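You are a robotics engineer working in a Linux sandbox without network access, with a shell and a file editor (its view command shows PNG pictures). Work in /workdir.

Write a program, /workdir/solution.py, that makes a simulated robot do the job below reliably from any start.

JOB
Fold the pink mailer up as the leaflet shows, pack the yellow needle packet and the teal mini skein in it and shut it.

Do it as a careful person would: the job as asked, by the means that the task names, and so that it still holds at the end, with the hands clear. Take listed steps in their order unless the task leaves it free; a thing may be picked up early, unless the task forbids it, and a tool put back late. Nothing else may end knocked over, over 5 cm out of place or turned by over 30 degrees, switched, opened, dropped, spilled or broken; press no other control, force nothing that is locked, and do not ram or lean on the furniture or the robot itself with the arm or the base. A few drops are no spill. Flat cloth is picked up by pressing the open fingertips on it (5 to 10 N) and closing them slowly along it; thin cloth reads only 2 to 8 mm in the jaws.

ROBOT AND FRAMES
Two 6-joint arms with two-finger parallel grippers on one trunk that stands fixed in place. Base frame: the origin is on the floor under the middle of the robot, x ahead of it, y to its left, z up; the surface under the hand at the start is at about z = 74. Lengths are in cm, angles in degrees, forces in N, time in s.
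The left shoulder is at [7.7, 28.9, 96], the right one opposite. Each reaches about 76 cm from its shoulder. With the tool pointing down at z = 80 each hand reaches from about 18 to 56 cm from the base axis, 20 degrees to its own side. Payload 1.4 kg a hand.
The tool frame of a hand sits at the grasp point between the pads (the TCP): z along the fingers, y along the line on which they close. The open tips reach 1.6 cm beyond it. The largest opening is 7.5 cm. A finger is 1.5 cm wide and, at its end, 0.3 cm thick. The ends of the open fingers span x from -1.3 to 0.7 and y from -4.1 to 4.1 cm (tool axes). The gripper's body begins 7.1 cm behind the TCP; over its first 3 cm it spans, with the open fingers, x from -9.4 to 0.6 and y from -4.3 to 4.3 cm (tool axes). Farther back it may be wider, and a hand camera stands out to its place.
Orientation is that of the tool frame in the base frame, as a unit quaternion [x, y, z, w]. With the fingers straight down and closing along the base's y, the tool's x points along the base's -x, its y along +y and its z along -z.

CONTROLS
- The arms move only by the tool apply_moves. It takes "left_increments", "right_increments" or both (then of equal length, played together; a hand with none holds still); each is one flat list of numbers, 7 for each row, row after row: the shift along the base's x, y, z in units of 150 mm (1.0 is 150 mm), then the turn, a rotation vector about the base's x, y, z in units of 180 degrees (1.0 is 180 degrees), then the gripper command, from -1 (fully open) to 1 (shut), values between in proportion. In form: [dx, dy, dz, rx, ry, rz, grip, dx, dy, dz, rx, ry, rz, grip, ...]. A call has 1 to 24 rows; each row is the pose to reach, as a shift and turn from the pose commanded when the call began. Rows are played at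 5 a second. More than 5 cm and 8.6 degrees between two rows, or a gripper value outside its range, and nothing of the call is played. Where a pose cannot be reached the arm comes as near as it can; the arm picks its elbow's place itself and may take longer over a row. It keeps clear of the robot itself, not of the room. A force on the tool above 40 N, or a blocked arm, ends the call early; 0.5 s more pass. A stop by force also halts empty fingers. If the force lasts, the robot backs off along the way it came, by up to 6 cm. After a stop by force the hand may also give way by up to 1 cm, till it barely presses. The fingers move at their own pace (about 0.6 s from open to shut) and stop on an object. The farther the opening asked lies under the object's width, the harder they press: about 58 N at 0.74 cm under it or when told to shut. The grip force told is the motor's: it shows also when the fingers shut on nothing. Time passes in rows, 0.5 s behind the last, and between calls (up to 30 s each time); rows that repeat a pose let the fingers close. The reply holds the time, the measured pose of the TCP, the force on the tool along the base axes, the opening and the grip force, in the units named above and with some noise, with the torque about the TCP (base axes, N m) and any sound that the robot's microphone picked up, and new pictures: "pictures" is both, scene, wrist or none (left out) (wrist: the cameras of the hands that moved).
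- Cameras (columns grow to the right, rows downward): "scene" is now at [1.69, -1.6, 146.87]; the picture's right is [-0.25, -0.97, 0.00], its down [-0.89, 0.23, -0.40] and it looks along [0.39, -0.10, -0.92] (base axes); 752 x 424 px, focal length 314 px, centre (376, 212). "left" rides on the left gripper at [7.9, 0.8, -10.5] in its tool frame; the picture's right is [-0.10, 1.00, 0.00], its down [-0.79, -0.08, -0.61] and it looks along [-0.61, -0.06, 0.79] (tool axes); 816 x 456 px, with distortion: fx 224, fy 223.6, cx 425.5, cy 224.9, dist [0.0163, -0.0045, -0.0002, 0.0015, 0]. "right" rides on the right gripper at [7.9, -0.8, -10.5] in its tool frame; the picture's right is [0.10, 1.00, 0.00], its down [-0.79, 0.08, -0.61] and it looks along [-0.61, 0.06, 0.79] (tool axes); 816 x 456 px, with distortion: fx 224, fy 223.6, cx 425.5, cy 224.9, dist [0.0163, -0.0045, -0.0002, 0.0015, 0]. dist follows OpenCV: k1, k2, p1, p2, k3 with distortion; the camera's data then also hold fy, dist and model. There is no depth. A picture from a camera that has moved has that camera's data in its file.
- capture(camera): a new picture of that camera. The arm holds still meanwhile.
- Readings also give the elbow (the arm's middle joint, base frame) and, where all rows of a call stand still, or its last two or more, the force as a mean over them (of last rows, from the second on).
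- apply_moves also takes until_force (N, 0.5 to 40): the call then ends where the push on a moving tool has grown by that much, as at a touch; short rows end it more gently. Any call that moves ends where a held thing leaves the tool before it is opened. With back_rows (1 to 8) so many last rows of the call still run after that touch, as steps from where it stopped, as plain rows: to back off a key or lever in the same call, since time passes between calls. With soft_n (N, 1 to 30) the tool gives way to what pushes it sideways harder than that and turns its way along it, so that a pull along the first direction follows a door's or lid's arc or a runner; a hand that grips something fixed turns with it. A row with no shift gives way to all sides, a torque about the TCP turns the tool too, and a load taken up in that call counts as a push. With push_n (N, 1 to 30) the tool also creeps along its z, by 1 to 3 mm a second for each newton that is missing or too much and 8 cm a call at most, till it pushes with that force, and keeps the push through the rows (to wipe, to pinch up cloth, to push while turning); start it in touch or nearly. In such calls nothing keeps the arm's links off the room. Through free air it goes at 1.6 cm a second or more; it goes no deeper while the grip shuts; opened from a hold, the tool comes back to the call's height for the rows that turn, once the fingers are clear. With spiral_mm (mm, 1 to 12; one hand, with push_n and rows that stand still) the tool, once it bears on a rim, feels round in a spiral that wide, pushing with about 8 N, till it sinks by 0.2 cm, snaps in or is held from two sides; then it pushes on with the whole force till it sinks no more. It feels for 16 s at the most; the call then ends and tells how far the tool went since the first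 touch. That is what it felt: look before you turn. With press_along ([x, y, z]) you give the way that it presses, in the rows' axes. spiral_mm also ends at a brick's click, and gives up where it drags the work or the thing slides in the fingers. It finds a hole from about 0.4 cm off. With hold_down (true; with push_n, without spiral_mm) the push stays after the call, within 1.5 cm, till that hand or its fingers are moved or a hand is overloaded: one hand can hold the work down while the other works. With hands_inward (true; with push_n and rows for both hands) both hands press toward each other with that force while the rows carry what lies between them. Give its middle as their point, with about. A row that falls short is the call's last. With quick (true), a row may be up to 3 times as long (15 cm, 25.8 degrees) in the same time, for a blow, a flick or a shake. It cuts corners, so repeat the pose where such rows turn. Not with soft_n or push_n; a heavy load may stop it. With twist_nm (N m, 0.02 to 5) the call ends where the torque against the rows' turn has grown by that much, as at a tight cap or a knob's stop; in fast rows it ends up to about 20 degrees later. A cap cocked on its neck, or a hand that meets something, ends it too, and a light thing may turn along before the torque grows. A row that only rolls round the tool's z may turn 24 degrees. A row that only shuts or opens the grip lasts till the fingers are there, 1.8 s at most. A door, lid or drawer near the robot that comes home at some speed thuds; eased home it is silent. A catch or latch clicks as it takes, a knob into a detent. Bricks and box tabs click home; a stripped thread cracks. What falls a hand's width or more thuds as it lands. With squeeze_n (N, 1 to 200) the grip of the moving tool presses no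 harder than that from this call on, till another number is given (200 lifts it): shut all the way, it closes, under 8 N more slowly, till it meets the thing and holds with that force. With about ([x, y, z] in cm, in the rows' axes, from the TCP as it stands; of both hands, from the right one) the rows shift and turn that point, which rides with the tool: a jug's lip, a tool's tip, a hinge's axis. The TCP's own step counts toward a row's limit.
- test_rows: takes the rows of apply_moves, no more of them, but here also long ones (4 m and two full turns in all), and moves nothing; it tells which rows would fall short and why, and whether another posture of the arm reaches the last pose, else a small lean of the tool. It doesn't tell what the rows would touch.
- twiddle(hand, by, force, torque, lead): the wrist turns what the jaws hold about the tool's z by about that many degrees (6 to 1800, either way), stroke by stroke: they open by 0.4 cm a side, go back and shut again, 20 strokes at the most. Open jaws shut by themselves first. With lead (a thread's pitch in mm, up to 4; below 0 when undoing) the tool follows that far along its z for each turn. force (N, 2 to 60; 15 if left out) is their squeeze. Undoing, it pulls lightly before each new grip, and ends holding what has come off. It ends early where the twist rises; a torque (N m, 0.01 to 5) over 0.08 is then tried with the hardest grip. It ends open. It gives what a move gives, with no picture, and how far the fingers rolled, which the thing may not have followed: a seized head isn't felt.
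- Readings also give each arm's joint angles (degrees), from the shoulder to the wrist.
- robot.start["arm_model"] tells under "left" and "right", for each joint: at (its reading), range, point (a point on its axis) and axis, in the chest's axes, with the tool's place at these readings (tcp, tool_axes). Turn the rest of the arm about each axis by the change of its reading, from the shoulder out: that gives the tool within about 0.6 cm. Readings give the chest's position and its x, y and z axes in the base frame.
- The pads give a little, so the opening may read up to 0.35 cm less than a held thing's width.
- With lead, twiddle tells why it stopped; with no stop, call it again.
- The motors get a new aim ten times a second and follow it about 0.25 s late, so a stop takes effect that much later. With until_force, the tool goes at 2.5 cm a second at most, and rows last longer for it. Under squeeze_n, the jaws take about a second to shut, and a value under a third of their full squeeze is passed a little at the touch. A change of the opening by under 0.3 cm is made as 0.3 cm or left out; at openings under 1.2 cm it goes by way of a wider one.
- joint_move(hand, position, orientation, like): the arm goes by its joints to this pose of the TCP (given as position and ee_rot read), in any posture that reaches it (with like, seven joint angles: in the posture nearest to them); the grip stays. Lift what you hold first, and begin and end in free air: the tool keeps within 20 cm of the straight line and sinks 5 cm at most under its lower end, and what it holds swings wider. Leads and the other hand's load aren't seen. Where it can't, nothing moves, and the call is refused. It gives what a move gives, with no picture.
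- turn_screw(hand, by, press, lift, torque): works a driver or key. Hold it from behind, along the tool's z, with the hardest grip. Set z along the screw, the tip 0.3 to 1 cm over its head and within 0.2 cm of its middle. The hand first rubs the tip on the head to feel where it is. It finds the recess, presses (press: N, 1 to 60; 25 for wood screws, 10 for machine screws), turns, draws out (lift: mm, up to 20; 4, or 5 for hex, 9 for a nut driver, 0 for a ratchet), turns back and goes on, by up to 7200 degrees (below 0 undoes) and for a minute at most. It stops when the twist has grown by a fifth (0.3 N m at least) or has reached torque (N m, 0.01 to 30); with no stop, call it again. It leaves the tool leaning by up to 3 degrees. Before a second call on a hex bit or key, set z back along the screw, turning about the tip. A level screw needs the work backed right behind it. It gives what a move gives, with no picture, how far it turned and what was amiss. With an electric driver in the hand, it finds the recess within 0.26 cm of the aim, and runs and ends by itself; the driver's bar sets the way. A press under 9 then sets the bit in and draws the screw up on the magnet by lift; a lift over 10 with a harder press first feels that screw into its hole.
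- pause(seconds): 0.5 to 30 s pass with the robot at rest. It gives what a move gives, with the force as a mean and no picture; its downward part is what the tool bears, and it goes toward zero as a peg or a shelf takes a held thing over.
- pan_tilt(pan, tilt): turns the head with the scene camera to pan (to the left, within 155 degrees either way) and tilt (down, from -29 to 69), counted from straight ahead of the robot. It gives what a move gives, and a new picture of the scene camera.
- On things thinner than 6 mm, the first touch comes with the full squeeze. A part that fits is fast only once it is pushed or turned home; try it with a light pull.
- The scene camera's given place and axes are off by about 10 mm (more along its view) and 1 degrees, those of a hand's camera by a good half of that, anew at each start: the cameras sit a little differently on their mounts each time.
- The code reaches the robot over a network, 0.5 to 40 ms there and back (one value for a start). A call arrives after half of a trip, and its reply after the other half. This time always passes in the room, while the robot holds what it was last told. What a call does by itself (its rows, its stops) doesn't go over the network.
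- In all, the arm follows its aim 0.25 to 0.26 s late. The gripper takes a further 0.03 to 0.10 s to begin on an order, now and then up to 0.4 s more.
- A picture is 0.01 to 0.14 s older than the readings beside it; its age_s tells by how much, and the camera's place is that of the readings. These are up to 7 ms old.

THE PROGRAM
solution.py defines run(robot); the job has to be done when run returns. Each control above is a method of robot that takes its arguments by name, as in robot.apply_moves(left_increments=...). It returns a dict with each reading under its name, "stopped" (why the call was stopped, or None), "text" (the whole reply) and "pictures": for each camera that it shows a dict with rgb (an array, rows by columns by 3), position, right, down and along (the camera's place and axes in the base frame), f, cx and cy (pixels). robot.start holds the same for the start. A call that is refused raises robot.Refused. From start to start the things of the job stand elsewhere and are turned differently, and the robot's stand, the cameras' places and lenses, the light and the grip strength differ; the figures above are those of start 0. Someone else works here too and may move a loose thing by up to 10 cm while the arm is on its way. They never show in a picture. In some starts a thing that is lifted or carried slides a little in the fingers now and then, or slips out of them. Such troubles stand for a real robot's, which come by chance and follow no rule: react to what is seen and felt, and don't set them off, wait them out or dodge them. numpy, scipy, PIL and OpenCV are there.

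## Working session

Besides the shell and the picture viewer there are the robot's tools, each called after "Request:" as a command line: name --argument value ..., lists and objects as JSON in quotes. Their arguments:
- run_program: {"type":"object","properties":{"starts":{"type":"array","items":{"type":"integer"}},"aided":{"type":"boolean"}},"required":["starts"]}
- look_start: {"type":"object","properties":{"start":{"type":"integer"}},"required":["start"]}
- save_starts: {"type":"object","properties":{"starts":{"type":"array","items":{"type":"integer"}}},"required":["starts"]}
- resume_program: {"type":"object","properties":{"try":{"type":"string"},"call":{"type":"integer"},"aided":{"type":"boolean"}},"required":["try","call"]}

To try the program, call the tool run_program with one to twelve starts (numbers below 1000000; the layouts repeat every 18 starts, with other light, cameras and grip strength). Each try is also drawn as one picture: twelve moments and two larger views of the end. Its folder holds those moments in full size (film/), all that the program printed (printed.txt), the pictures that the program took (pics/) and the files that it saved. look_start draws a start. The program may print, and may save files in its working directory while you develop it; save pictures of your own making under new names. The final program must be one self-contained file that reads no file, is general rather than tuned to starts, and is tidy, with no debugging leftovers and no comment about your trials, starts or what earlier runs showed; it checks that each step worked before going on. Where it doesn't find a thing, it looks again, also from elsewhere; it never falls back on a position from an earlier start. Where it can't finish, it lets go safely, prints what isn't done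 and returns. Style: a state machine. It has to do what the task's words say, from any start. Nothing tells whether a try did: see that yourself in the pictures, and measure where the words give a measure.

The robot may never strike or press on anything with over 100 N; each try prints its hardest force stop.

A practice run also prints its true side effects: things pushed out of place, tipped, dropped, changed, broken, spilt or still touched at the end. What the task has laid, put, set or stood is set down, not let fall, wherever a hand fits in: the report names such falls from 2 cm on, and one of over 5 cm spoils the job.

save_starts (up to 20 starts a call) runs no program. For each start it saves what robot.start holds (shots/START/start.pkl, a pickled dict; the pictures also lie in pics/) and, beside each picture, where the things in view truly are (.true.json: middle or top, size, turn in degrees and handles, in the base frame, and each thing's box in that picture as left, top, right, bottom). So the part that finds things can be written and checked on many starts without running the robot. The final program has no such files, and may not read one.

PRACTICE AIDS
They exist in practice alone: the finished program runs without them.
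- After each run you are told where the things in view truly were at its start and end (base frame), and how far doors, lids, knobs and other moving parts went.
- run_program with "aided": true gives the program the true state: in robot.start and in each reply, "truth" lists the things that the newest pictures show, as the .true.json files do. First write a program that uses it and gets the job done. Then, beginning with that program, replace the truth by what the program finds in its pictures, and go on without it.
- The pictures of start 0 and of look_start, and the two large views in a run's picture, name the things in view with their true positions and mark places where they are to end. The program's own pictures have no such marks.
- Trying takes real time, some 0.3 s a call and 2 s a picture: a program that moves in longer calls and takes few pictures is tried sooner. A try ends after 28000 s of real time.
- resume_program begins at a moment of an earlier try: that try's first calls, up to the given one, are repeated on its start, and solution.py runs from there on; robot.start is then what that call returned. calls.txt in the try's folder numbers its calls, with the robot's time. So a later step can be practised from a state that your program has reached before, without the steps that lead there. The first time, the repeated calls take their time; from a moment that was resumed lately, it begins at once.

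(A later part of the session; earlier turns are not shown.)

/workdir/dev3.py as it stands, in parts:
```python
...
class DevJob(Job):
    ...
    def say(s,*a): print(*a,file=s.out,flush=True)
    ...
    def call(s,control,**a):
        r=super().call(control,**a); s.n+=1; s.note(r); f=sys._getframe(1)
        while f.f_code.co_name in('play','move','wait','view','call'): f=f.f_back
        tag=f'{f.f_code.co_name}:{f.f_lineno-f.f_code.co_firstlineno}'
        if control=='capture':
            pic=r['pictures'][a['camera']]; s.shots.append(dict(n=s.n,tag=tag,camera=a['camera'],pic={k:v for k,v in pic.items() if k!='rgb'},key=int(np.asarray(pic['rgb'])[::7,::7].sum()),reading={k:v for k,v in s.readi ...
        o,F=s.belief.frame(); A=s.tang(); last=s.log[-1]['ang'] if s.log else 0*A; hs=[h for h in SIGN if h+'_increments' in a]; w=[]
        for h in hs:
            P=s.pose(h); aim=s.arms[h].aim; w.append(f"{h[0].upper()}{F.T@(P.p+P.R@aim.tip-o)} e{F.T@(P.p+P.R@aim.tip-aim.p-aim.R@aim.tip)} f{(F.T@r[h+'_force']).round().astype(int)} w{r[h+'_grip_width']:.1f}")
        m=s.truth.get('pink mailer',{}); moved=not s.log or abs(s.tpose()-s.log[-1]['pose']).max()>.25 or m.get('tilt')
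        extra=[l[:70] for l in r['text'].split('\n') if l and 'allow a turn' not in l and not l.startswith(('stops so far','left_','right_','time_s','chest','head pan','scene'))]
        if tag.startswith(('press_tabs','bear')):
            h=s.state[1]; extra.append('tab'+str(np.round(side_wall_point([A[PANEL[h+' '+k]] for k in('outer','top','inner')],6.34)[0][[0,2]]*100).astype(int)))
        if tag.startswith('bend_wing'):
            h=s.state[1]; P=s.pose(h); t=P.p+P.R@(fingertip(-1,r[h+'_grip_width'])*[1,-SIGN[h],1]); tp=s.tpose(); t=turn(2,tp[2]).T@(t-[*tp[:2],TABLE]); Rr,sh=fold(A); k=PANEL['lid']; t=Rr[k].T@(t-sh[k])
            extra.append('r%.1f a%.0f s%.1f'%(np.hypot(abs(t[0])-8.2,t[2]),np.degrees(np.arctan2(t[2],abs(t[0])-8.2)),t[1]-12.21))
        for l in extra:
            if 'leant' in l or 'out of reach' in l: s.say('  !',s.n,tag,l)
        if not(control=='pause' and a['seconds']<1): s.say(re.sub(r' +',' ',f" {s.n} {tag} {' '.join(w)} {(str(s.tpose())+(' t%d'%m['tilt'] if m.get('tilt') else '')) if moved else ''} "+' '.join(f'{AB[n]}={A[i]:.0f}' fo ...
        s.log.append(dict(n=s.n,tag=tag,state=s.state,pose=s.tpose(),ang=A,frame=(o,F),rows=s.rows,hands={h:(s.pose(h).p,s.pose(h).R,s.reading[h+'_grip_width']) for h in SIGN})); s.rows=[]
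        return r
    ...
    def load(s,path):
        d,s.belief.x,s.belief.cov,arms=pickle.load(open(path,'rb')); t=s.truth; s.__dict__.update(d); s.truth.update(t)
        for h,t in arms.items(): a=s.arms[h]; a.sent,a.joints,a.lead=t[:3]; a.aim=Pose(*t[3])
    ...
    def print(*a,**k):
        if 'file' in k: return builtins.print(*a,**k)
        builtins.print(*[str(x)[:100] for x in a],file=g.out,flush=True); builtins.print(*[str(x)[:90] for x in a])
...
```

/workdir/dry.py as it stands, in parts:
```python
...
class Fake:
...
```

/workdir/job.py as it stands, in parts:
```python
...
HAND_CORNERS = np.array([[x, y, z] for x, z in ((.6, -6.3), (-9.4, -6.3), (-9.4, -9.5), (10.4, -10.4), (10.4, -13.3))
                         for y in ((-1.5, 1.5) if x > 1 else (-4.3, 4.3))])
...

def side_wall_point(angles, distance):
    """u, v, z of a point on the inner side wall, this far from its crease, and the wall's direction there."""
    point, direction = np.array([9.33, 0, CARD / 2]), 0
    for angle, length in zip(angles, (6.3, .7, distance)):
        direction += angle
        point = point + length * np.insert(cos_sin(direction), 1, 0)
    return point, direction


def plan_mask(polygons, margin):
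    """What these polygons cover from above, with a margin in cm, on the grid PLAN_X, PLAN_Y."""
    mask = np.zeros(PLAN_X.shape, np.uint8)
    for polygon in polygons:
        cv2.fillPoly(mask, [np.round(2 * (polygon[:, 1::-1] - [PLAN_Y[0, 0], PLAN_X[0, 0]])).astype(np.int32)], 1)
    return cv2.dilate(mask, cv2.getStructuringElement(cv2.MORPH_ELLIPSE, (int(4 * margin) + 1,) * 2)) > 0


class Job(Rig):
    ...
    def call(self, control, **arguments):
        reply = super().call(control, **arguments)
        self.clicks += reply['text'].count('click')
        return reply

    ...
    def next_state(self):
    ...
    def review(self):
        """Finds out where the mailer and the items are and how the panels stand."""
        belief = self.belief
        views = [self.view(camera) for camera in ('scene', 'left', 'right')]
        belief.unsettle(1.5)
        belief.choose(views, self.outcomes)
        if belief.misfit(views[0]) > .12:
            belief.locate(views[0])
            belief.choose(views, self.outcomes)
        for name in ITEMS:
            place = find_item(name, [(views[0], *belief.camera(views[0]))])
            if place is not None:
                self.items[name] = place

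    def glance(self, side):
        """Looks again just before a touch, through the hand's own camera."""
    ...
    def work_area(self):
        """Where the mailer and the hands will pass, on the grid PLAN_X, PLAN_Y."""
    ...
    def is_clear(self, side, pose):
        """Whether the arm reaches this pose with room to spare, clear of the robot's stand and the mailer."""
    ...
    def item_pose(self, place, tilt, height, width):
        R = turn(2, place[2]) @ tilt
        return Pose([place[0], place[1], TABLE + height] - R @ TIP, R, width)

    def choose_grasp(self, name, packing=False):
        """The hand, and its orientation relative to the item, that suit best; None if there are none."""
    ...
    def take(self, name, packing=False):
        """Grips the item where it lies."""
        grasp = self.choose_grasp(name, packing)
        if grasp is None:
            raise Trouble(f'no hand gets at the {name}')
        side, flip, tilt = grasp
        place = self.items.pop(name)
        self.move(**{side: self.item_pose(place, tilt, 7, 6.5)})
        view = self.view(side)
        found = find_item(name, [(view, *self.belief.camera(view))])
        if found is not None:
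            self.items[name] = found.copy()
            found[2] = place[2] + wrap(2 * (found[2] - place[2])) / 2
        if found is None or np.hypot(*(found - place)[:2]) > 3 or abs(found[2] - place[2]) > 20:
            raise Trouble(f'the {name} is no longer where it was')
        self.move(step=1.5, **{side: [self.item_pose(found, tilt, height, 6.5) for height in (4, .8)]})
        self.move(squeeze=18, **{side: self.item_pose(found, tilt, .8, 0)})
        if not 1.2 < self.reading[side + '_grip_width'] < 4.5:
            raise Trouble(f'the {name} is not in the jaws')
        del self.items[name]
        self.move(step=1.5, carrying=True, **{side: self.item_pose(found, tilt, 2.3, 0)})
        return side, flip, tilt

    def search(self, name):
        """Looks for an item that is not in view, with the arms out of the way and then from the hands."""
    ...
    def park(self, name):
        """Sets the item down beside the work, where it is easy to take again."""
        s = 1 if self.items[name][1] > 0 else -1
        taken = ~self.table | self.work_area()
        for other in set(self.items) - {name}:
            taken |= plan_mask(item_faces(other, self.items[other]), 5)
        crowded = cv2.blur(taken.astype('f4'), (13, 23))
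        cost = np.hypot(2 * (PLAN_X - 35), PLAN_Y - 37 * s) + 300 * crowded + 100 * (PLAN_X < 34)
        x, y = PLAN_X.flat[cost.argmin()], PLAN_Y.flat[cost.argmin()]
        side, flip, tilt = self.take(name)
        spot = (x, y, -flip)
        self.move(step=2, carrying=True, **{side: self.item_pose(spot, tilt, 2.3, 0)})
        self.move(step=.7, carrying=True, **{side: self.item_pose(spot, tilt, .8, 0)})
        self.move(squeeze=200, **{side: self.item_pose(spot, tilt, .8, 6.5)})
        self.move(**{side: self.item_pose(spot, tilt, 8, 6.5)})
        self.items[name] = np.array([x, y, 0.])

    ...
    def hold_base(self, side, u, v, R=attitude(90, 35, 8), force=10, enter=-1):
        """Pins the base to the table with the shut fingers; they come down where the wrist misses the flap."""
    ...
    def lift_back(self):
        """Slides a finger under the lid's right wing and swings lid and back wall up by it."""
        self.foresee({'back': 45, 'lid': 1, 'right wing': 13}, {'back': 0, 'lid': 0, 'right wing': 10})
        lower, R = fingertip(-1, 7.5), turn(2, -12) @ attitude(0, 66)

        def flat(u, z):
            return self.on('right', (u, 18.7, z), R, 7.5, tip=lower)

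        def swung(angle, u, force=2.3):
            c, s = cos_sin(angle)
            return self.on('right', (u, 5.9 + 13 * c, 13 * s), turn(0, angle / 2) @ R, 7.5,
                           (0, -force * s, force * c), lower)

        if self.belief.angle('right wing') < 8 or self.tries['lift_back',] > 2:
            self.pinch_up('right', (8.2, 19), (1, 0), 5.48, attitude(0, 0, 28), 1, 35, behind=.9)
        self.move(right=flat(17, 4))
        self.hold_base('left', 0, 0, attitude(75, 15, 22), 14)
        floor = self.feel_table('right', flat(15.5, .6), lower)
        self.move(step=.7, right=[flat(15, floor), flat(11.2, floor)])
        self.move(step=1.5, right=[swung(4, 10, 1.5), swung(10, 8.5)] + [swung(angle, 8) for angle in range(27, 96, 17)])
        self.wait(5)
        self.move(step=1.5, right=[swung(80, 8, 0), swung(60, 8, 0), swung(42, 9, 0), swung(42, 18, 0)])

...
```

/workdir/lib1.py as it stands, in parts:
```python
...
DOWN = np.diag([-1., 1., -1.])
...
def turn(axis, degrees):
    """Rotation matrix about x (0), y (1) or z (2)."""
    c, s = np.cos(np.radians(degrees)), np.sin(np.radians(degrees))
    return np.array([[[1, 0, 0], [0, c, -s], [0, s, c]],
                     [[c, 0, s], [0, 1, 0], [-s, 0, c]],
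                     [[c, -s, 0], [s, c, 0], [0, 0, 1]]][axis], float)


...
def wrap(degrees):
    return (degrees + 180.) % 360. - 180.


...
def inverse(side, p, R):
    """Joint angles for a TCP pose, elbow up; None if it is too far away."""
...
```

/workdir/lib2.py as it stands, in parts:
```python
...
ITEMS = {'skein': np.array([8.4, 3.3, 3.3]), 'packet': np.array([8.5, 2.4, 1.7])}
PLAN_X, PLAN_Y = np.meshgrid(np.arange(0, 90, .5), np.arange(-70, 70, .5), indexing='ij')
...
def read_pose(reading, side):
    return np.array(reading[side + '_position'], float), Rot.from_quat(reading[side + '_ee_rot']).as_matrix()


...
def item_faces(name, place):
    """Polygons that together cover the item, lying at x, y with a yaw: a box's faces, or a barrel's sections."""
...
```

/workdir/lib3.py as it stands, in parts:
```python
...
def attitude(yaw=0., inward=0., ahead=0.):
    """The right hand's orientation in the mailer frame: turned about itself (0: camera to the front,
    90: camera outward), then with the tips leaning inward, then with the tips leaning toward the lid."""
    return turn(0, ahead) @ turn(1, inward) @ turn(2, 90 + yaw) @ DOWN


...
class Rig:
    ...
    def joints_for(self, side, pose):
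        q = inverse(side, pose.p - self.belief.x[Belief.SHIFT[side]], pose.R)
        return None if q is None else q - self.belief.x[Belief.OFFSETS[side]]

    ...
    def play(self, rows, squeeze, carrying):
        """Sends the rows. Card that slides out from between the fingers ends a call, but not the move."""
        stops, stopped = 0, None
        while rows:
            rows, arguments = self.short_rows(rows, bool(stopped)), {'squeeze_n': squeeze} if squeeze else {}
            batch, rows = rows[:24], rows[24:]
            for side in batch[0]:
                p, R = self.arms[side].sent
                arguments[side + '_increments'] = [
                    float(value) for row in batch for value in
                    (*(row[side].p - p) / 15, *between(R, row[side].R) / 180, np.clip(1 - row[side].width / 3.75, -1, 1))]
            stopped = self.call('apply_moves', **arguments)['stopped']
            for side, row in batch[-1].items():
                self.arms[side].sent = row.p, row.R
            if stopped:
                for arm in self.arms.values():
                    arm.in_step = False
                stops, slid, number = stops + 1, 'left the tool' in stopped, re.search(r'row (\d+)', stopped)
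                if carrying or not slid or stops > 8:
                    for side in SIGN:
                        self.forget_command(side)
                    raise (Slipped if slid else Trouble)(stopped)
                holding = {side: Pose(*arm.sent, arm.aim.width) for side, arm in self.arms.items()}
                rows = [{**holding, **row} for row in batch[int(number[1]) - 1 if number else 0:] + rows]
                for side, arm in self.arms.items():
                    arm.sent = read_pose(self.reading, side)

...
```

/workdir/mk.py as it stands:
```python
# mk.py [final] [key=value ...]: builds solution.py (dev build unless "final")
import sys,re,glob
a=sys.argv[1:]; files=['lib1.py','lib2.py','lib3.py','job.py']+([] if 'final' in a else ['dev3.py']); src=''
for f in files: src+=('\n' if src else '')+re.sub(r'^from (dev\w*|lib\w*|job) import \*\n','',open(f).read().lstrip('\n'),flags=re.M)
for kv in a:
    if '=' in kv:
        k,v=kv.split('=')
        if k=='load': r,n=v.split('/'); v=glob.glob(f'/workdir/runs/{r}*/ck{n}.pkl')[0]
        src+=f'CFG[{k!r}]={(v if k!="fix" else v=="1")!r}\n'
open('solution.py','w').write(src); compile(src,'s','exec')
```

```bash
cd /workdir && cat dry.py
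```

```text
# dry run with an ideal robot: reach, keep-out, crashes
import pickle,json,glob,sys
from job import *
np.set_printoptions(precision=1,suppress=True,linewidth=200)
class Fake:
    class Refused(Exception): pass
    def __init__(s,st):
        s.start=st; s.r={k:v for k,v in st.items() if k.startswith(('left','right'))}; s.r.update(text='',stopped=None); s.n=0; s.rows=0
    def apply_moves(s,**a):
        s.n+=1
        for h in SIGN:
            if h+'_increments' in a:
                rows=np.reshape(a[h+'_increments'],(-1,7)); p,R=read_pose(s.r,h); assert len(rows)<=24
                s.r[h+'_position']=p+15*rows[-1,:3]; s.r[h+'_ee_rot']=Rot.from_matrix(spin(180*rows[-1,3:6])@R).as_quat(); s.r[h+'_grip_width']=max(2.3,(1-rows[-1,6])*3.75)
        s.rows+=len(rows)
        return dict(s.r,text='click click')
    def pause(s,**a): s.n+=1; return dict(s.r)
    pan_tilt=pause
class Dry(Job):
    def view(s,c): return None
    def glance(s,side): pass
    def explore(s):
        s.move_aside(); s.table=(PLAN_X>s.edge)&(PLAN_X<75)&(abs(PLAN_Y)<55); s.near_edge=s.edge; s.flat_x=s.fx; s.belief.place(*s.T['mailer'],1,1)
    def calibrate(s):
        for n in ('learn_finger_ends','update','aim_camera'): setattr(s.belief,n,lambda *a:None)
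        s.belief.fit=lambda *a:(s.belief.x,s.belief.cov,0); Job.calibrate(s); s.items={n:np.array(s.T[n]) for n in ITEMS}
    def review(s):
        for k,v in s.outcomes[0].items(): s.belief.expect(k,v,1)
    def take(s,name,packing=False):
        import job; p=s.items[name].copy(); job.find_item=lambda *a:p.copy(); s.belief.camera=lambda v:(0,0); return Job.take(s,name,packing)
    def pack(s,name): Job.pack(s,name); s.items[name]=np.r_[s.belief.frame()[0][0],3 if name=='skein' else -3,0]
    def command(s,side,pose):
        q=s.joints_for(side,pose); c=pose.p+HAND_CORNERS@pose.R.T; low=c[c[:,2]<87]
        d=s.stat; 
        if q is not None:
            m=np.r_[q-JOINT_LOW,JOINT_HIGH-q]; d['margin']=min(d['margin'],(round(m.min()),side[0],int(m.argmin()))); d['elbow']=min(d['elbow'],round(q[2]))
        if len(low): d['x']=min(d['x'],round(low[:,0].min(),1))
        d['z']=min(d['z'],round(c[:,2].min()-TABLE,1))
        return super().command(side,pose)
    def step(s,state):
        s.stat=dict(margin=(99,),elbow=999,x=99,z=99); n,r=s.robot.n,s.robot.rows; super().step(state); d=s.stat
        if s.verbose or d['margin'][0]<2 or d['elbow']<30 or d['x']<17.5: print('  ',*state,s.robot.n-n,'calls',s.robot.rows-r,'rows',*[f'{k}={v}' for k,v in d.items()])
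        s.seq.append(state[0]+(' '+state[1] if state[0]=='park' else ''))
for n in map(int,sys.argv[1:]):
    st=pickle.load(open(f'shots/{n}/start.pkl','rb')); g=Dry(Fake(st)); g.T={}; g.seq=[]; g.verbose=len(sys.argv)==2
    for f in glob.glob(f'shots/{n}/pics/*.true.json'):
        tr=json.load(open(f)); tr=tr if isinstance(tr,list) else tr.get('things',tr)
        for t in tr:
            for k in ('skein','packet','mailer'):
                if t['name'].endswith(k): g.T[k]=[*t['centre'][:2],t['yaw'] if k!='mailer' else wrap(t['yaw']+90)-90]
    g.edge={10:29,16:29,5:22,6:22,8:22,12:22,13:22,15:22}.get(n,18.5); g.fx=float(np.clip(max({1:62,4:62,14:62,0:65}.get(n,70)-32,g.edge+5),30.5,34))
    print('start',n,g.T); g.run(); print('  ',g.seq[2:g.seq.index('lift_back')] if 'lift_back' in g.seq else g.seq)
```

```bash
cd /workdir && python3 - <<'E'
s=open('dev3.py').read()
s=s.replace("""        for l in extra:
            if 'leant' in l or 'out of reach' in l: s.say('  !',s.n,tag,l)
""","""        for l in r['text'].split('\\n'):
            if 'leant' in l or 'out of reach' in l: s.say('  !',s.n,tag,l)
""")
open('dev3.py','w').write(s)
E
python3 mk.py fix=0 tries=2 load=067_start2/163 until=set_back
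```

```text
(no output)
```

Request:
resume_program --try "067_start2" --call 163 --aided true

```text
start 2: the program ran to its end; ended at 249 s after 25 calls; force stops 0; side effects: none; picture: runs/068_start2/film.png
truly, at the start (base frame, cm): pink mailer middle [41.0, -11.4, 74.1], turned 11.0 degrees; yellow needle packet middle [42.4, -32.3, 74.8], turned 80.0 degrees; pink mailer inside top [40.9, -11.0, 74.3], turned 11.0 degrees; teal mini skein middle [51.5, 20.5, 75.7], turned -47.0 degrees; pink mailer left front ear middle [31.3, -22.4, 74.1], turned to -0.0 degrees (shut 90.0, open 0.0); pink mailer left outer wall middle [28.7, -13.8, 74.1], turned to -0.0 degrees (shut 90.0, open 0.0); pink mailer front wall middle [42.7, -20.3, 74.1], turned to 0.0 degrees (shut 90.0, open 0.0); pink mailer left wall top middle [25.3, -14.5, 74.1], turned to 0.0 degrees (shut 90.0, open 0.0); pink mailer left inner wall middle [21.9, -15.1, 74.1], turned to 0.0 degrees (shut 90.0, open 0.0); pink mailer left back ear middle [27.8, -4.9, 74.1], turned to 0.0 degrees (shut 90.0, open 0.0); pink mailer back wall middle [39.2, -2.5, 74.1], turned to -0.0 degrees (shut 90.0, open 0.0); pink mailer right front ear middle [54.1, -17.9, 74.1], turned to -0.0 degrees (shut 90.0, open 0.0); pink mailer right outer wall middle [53.2, -9.0, 74.1], turned to -0.0 degrees (shut 90.0, open 0.0); pink mailer tuck flap middle [35.9, 14.6, 74.1], turned to -0.0 degrees (shut 90.0, open 0.0); pink mailer left lid wing middle [27.1, 4.2, 74.1], turned to 0.0 degrees (shut 90.0, open 0.0); pink mailer right wall top middle [56.6, -8.3, 74.1], turned to 0.0 degrees (shut 90.0, open 0.0)
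truly, at the end (base frame, cm): pink mailer middle [32.8, -0.4, 74.1], turned -87.0 degrees; yellow needle packet middle [34.9, -36.8, 74.8], turned 0.0 degrees; pink mailer inside top [33.2, -0.4, 74.3], turned -87.0 degrees; teal mini skein middle [35.4, 36.4, 75.7], turned -1.0 degrees; pink mailer right inner wall middle [33.8, -19.8, 74.2], turned to -0.0 degrees (shut 90.0, open 0.0); pink mailer left inner wall middle [31.7, 19.0, 74.2], turned to 0.0 degrees (shut 90.0, open 0.0); pink mailer right wall top middle [33.6, -16.4, 74.2], turned to 0.3 degrees (shut 90.0, open 0.0); pink mailer left wall top middle [31.9, 15.6, 74.2], turned to 0.2 degrees (shut 90.0, open 0.0); pink mailer right outer wall middle [33.4, -12.9, 74.2], turned to 0.0 degrees (shut 90.0, open 0.0); pink mailer left outer wall middle [32.1, 12.1, 74.2], turned to 0.0 degrees (shut 90.0, open 0.0); pink mailer right front ear middle [24.5, -12.5, 74.2], turned to 0.1 degrees (shut 90.0, open 0.0); pink mailer left front ear middle [23.2, 10.7, 74.2], turned to 0.1 degrees (shut 90.0, open 0.0); pink mailer right back ear middle [41.5, -11.6, 76.2], turned to 0.2 degrees (shut 90.0, open 0.0); pink mailer left back ear middle [40.2, 11.6, 76.2], turned to 0.0 degrees (shut 90.0, open 0.0); pink mailer right lid wing middle [47.5, -10.1, 83.0], turned to 16.8 degrees (shut 90.0, open 0.0); pink mailer left lid wing middle [46.8, 10.9, 82.5], turned to 0.2 degrees (shut 90.0, open 0.0)
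truly, parts that move: pink mailer left front ear turns from 90 (shut) to 0 (open) degrees: -0 at the start, -0 to 0.1 on the way, 0.1 at the end; pink mailer left outer wall turns from 90 (shut) to 0 (open) degrees: -0 at the start, -0 to -0 on the way, 0 at the end; pink mailer front wall turns from 90 (shut) to 0 (open) degrees: 0 at the start, 0 to 0.1 on the way, 0.1 at the end; pink mailer left wall top turns from 90 (shut) to 0 (open) degrees: 0 at the start, 0 to 0.2 on the way, 0.2 at the end; pink mailer left inner wall turns from 90 (shut) to 0 (open) degrees: 0 at the start, 0 to 0 on the way, 0 at the end; pink mailer left back ear turns from 90 (shut) to 0 (open) degrees: 0 at the start, 0 to 0.2 on the way, 0 at the end; pink mailer back wall turns from 90 (shut) to 0 (open) degrees: -0 at the start, -0.1 to 88.1 on the way, 43.3 at the end; pink mailer right front ear turns from 90 (shut) to 0 (open) degrees: -0 at the start, -0 to 0.1 on the way, 0.1 at the end
```

```bash
cd /workdir && grep '  !' runs/068*/log.txt; python3 - <<'E'
import pickle,glob
from job import *
np.set_printoptions(precision=1,suppress=True,linewidth=200)
d=pickle.load(open(glob.glob('runs/068*/data.pkl')[0],'rb'))
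for l in d['log']:
    if l['tag'].startswith('lift_back') and len(l['rows'])>15:
        for k,(side,p,R,w) in enumerate(l['rows']):
            c=p+HAND_CORNERS@R.T
            print(k+1,p,inverse(side,p,R),c[c[:,0].argmin()])
        print(l['hands']['left'][0])
E
```

```text
  ! 178 lift_back:19 right hand out of reach, approached as far as the arm can: row 17 (row 17: the arm would meet the other arm; short by 1.0 cm and 2.0 degrees)
1 [52.  -9.1 79.1] [ 6.2 60.6 85.1  0.9 28.6 34.8] [ 39.5 -19.9  82.7]
2 [51.8 -8.4 79.8] [ 7.2 58.8 87.6 -2.5 29.2 36.2] [ 39.1 -19.2  83. ]
3 [51.5 -7.6 80.5] [ 8.1 57.2 89.8 -5.7 29.9 37.6] [ 38.8 -17.3  86.1]
4 [50.9 -7.5 81.6] [ 8.4 53.7 94.3 -9.7 30.4 37.7] [ 37.9 -17.1  86.7]
5 [50.3 -7.3 82.8] [  8.8  50.4  98.4 -13.4  30.8  37.8] [ 37.1 -17.   87.2]
6 [49.7 -7.2 84. ] [  9.1  47.2 102.3 -16.9  31.3  37.8] [ 36.3 -16.9  87.7]
7 [48.7 -7.2 85. ] [  9.3  43.9 106.9 -20.8  31.7  37.6] [ 35.2 -16.9  88. ]
8 [47.8 -7.3 86. ] [  9.5  40.6 111.3 -24.5  32.   37.3] [ 34.1 -17.   88.3]
9 [46.9 -7.3 87. ] [  9.7  37.4 115.5 -28.1  32.4  37. ] [ 33.  -17.   88.6]
10 [45.6 -7.4 87.7] [ 10.   34.4 120.2 -32.3  32.9  36.7] [ 31.8 -17.1  88.6]
11 [44.4 -7.4 88.4] [ 10.3  31.4 124.7 -36.4  33.3  36.4] [ 30.5 -17.1  88.5]
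12 [43.2 -7.5 89.1] [ 10.7  28.5 129.1 -40.4  33.8  36.1] [ 29.4 -17.2  88.5]
13 [41.9 -7.5 89.4] [ 11.1  26.1 133.8 -45.2  34.4  35.7] [ 28.  -17.2  88.2]
14 [40.5 -7.6 89.7] [ 11.5  23.8 138.3 -49.9  35.   35.3] [ 26.7 -17.3  87.8]
15 [39.1 -7.6 90.1] [ 12.   21.7 142.7 -54.6  35.6  34.9] [ 25.5 -17.3  87.4]
16 [37.7 -7.7 90. ] [ 12.6  20.6 147.2 -60.5  36.3  34.4] [ 24.2 -17.4  86.7]
17 [36.3 -7.7 89.9] [ 13.2  19.9 151.6 -66.4  37.   33.8] [ 22.9 -17.4  85.9]
18 [34.8 -7.8 89.9] [ 13.9  19.6 155.8 -72.6  37.8  33.2] [ 21.7 -17.5  85.2]
[31.7  0.9 75.7]
1 [36.1 -7.7 90. ] [ 13.3  19.8 152.1 -67.1  37.1  33.8] [ 22.8 -17.4  85.9]
2 [37.4 -7.7 90. ] [ 12.7  20.3 148.2 -61.7  36.5  34.3] [ 23.9 -17.4  86.6]
3 [38.6 -7.6 90.1] [ 12.2  21.1 144.3 -56.5  35.8  34.7] [ 25.  -17.3  87.2]
4 [39.8 -7.6 89.8] [ 11.8  23.  140.4 -52.3  35.3  35.1] [ 26.1 -17.3  87.6]
5 [41.  -7.5 89.5] [ 11.3  24.9 136.5 -48.2  34.7  35.5] [ 27.2 -17.2  87.9]
6 [42.3 -7.5 89.2] [ 11.   26.9 132.4 -43.9  34.2  35.8] [ 28.4 -17.2  88.2]
7 [43.5 -7.4 89. ] [ 10.6  29.  128.3 -39.6  33.7  36.1] [ 29.6 -17.1  88.6]
8 [44.4 -7.7 88.4] [ 10.   31.2 124.9 -36.2  33.   36.1] [ 30.5 -17.4  88.5]
9 [45.4 -7.9 87.8] [  9.4  33.5 121.4 -32.7  32.4  35.9] [ 31.5 -17.6  88.5]
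10 [46.3 -8.1 87.2] [  8.8  35.9 117.7 -29.   31.7  35.8] [ 32.5 -17.8  88.5]
11 [47.3 -8.3 86.7] [  8.3  38.3 113.9 -25.1  31.2  35.5] [ 33.5 -18.   88.5]
12 [47.3 -9.8 86.7] [  6.2  38.  113.7 -22.4  29.5  33. ] [ 33.6 -19.5  88.5]
13 [ 47.4 -11.3  86.7] [  4.1  37.8 113.3 -19.3  27.9  30.1] [ 33.6 -21.   88.5]
14 [ 47.5 -12.8  86.7] [  2.   37.7 112.6 -15.7  26.4  27. ] [ 33.7 -22.5  88.5]
15 [ 47.5 -14.3  86.7] [ -0.1  37.8 111.5 -11.6  24.9  23.5] [ 33.7 -24.   88.5]
16 [ 47.6 -15.8  86.7] [ -2.2  38.  110.1  -6.9  23.6  19.6] [ 33.8 -25.5  88.5]
17 [ 47.6 -17.3  86.7] [ -4.3  38.4 108.4  -1.6  22.3  15.3] [ 33.9 -27.   88.5]
[31.7  0.8 75.7]
```

```bash
cd /workdir && cat > t6.py <<'E'
import sys,glob,pickle
from dry import Fake
from dev3 import *
import dev3,os
def loadck(name):
    r,n=name.split('/'); st=pickle.load(open('shots/0/start.pkl','rb')); os.makedirs('/tmp/w',exist_ok=True); p=glob.glob(f'/workdir/runs/{r}*/ck{n}.pkl')[0]; os.chdir('/tmp/w'); g=DevJob(Fake(st)); g.load(p); os.chdir('/workdir'); return g
E
sed -i 's/^for n in map(int,sys.argv\[1:\]):/for n in map(int,sys.argv[1:] if __name__=="__main__" else []):/' dry.py
python3 - <<'E'
from t6 import *
for ck in ('067_start3/113','067_start3/138','067_start3/171'):
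    g=loadck(ck); print(g.items,g.next_state())
    for n in ITEMS:
        print(n,g.choose_grasp(n,True) is not None,np.any(g.work_area() & plan_mask(item_faces(n,g.items[n]),0)), PLAN_Y[plan_mask(item_faces(n,g.items[n]),0)].max(),PLAN_X[plan_mask(item_faces(n,g.items[n]),0)].max())
    place=g.items['packet']
    for flip in (0,180):
        tilt=turn(2,flip)@turn(1,-32)@DOWN
        for h in(.8,7):
            P=g.item_pose(place,tilt,h,6.5); q=g.joints_for('right',P); print(flip,h,q,(P.p+HAND_CORNERS@P.R.T)[:,0].min(), g.is_clear('right',P))
E
```

```text
{'skein': array([36. , 36.5, -7. ]), 'packet': array([ 34.9, -36.9,   3. ])} ('lift_back',)
skein True False 38.5 40.0
packet True False -35.5 39.0
0 0.8 [-14.8  17.4 149.  -12.9  82.5 -16.9] 18.22609542412887 True
0 7 [-14.8   2.6 144.6   6.3  82.5 -16.9] 18.22609542412887 True
180 0.8 [ -9.2  45.4  97.4  72.8  98.3 168. ] 30.822664492430153 False
180 7 [ -9.2  37.9  94.2  83.5  98.3 168. ] 30.822664492430153 False
{'skein': array([35.9, 36.6,  3. ]), 'packet': array([ 33.6, -36.8,  -8. ])} ('park', 'packet')
skein True False 38.5 40.0
packet False False -35.0 38.0
0 0.8 [-12.6  15.3 152.9 -15.8  89.4  -5.6] 16.967557966880925 False
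0 7 [-12.6  -0.7 148.2   4.8  89.4  -5.6] 16.967557966880925 True
180 0.8 [-11.   43.7 100.9  71.6  93.5 175.7] 29.21428572598804 False
180 7 [-11.   35.9  97.7  82.6  93.5 175.7] 29.21428572598804 False
{'skein': array([35.4, 36.5,  4. ]), 'packet': array([ 34.1, -36.8,  -8. ])} ('park', 'packet')
skein True False 38.5 39.5
packet False False -35.0 38.5
0 0.8 [-12.4  16.  151.7 -15.2  89.4  -5.5] 17.452699706861374 False
0 7 [-12.4   0.3 147.1   4.9  89.4  -5.5] 17.452699706861374 True
180 0.8 [-10.9  44.4  99.3  72.6  93.4 175.7] 29.69942746596849 False
180 7 [-10.9  36.8  96.1  83.4  93.4 175.7] 29.69942746596849 False
```

```bash
cd /workdir && cat pp.py | head -40; python3 - <<'E'
import pickle,glob
import numpy as np
d=pickle.load(open(glob.glob('runs/067_start1/data.pkl')[0],'rb'))
for s in d['shots']:
    if 66<s['n']<92: print(s['n'],s['tag'],s['camera'],{k[:6]:(t['centre'],t['yaw'],t['n']) for k,t in s['items'].items() if 'packet' in k})
for l in d['log']:
    if 71<l['n']<92 and l['tag'].startswith('take'): p,R,w=l['hands']['right']; print(l['n'],l['tag'],(p+R@[.1,0,1.6]).round(1),R[:,1].round(2),R[:,2].round(2),w)
E
```

```text
# helpers for offline work on a run's data.pkl
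import pickle,glob,json,os
from job import *
np.set_printoptions(precision=1,suppress=True,linewidth=200)
class Run:
    def __init__(s,name):
        s.dir=glob.glob(f'runs/{name}*')[0]; s.__dict__.update(pickle.load(open(s.dir+'/data.pkl','rb'))); s.files=None
    def rgb(s,k):
        if s.files is None:
            f=s.dir+'/keys.pkl'
            if not os.path.exists(f): pickle.dump({int(cv2.imread(p)[::7,::7].sum()):p for p in glob.glob(s.dir+'/pics/*.png')},open(f,'wb'))
            s.files=pickle.load(open(f,'rb'))
        return cv2.imread(s.files[s.shots[k]['key']])[...,::-1].copy()
    def view(s,k):
        h=s.shots[k]; return View(h['camera'],dict(h['pic'],rgb=s.rgb(k)),h['reading'],s.looks[-1]['gains'][h['camera']])
    def belief(s,look,truth=False):
        B=Belief(); B.x,B.cov=look['x'].copy(),look['cov'].copy()
        if truth: B.x=look['after'].copy(); B.x[B.ANGLES]=s.shots[look['last']-1]['tang']
        return B
def overlay(view,B,scale=1,draw=True):
    im=cv2.resize(view.rgb,None,fx=scale,fy=scale,interpolation=cv2.INTER_CUBIC); eye,axes=B.eye(view); A=B.x[B.ANGLES]
    pts,mid,out,face=rim_points(eye,A); vis=cast(eye,pts,*fold(A)).min(0)>.985; px=view.project(pts,eye,axes)
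    if draw:
        for p in px[vis&view.sees(pts,eye,axes)]: cv2.circle(im,tuple(np.round(((p+.5)*scale-.5)*8).astype(int).tolist()),6,(0,255,0),-1,cv2.LINE_AA,3)
    return im,px
def crop(view,B,size=460,draw=True,pad=10):
    _,px=overlay(view,B); lo=np.maximum(px.min(0)-pad,0); hi=np.minimum(px.max(0)+pad,view.rgb.shape[1::-1]); sc=size/max(hi-lo)
    im=overlay(view,B,sc,draw)[0]; a,b=(lo*sc).astype(int),(hi*sc).astype(int); im=im[a[1]:b[1],a[0]:b[0]][:size,:size]
    out=np.zeros((size,size,3),'u1'); out[:im.shape[0],:im.shape[1]]=im; return out
def sheet(tiles,cols,path='v/a.png'):
    tiles=list(tiles)
    while len(tiles)%cols: tiles.append(tiles[0]*0)
    cv2.imwrite(path,np.vstack([np.hstack(tiles[i:i+cols]) for i in range(0,len(tiles),cols)])[...,::-1])
69 review:3 scene {'yellow': ([25.5, -37.2, 74.8], 64.0, 69)}
70 review:3 left {'yellow': ([25.5, -37.2, 74.8], 64.0, 70)}
71 review:3 right {'yellow': ([25.5, -37.2, 74.8], 64.0, 71)}
74 take:8 right {'yellow': ([25.5, -37.2, 74.8], 64.0, 74)}
82 review:3 scene {'yellow': ([30.8, -29.4, 74.8], 61.0, 82)}
83 review:3 left {'yellow': ([30.8, -29.4, 74.8], 61.0, 83)}
84 review:3 right {'yellow': ([30.8, -29.4, 74.8], 61.0, 84)}
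87 take:8 right {'yellow': ([30.8, -29.4, 74.8], 61.0, 87)}
72 take:7 [ 25.5 -37.2  80.9] [-0.91  0.4   0.01] [ 0.1   0.24 -0.97] 6.42
73 take:8 [ 25.5 -37.2  80.8] [-0.91  0.4   0.  ] [ 0.1   0.24 -0.97] 6.42
75 take:15 [ 24.7 -37.7  74.7] [-0.9   0.44  0.01] [ 0.1   0.23 -0.97] 6.42
76 take:16 [ 25.  -37.8  74.7] [-0.89  0.45  0.  ] [ 0.11  0.23 -0.97] 0.0
85 take:7 [ 30.7 -29.3  80.9] [-0.85  0.52  0.01] [ 0.12  0.22 -0.97] 6.48
86 take:8 [ 30.9 -29.4  80.9] [-0.87  0.5  -0.  ] [ 0.13  0.22 -0.97] 6.48
88 take:15 [ 30.3 -29.9  74.6] [-0.87  0.5   0.01] [ 0.11  0.22 -0.97] 6.48
89 take:16 [ 30.4 -29.9  74.6] [-0.87  0.49  0.01] [ 0.12  0.23 -0.97] 2.31
90 take:20 [ 31.1 -29.9  76.2] [-0.87  0.49 -0.01] [ 0.15  0.23 -0.96] 2.31
```

```bash
cd /workdir && python3 - <<'E'
s=open('job.py').read()
s=s.replace("self.hold_base('left', 0, 0, attitude(75, 15, 22), 14)","self.hold_base('left', 2, 0, attitude(75, 26, 20), 14)")
s=s.replace("""        cost = np.hypot(2 * (PLAN_X - 35), PLAN_Y - 37 * s) + 300 * crowded + 100 * (PLAN_X < 34)
""","""        cost = np.hypot(2 * (PLAN_X - 37), PLAN_Y - 38 * s) + 300 * crowded + 100 * (PLAN_X < 36)
""")
s=s.replace("""            if place is not None:
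                self.items[name] = place

    def glance""","""            if place is not None and (name not in self.items or differ(place, self.items[name], 2, 15)):
                self.items[name] = place

    def glance""")
s=s.replace("""        if found is None or np.hypot(*(found - place)[:2]) > 3 or abs(found[2] - place[2]) > 20:
""","""        if found is None or differ(found, place, 3, 20):
""")
s=s.replace("""def side_wall_point(""",'''def differ(first, second, distance, angle):
    """Whether two places (x, y, yaw) of an item differ by more than this."""
    return np.hypot(*(first - second)[:2]) > distance or abs(wrap(2 * (first[2] - second[2]))) > 2 * angle


def side_wall_point(''',1)
open('job.py','w').write(s)
s=open('lib3.py').read()
s=s.replace("""            stopped = self.call('apply_moves', **arguments)['stopped']
            for side, row in batch[-1].items():
                self.arms[side].sent = row.p, row.R
""","""            reply = self.call('apply_moves', **arguments)
            stopped = reply['stopped']
            for side, row in batch[-1].items():
                arm = self.arms[side]
                arm.sent = row.p, row.R
                if re.search(side + ' hand.*(out of reach|leant)', reply['text']):
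                    arm.sent, arm.in_step = read_pose(reply, side), False
""")
open('lib3.py','w').write(s)
E
grep -h -o '  !.*leant.*' runs/*/log.txt | cut -c1-220 | head -5; python3 mk.py fix=0 tries=3
```

```text
(no output)
```

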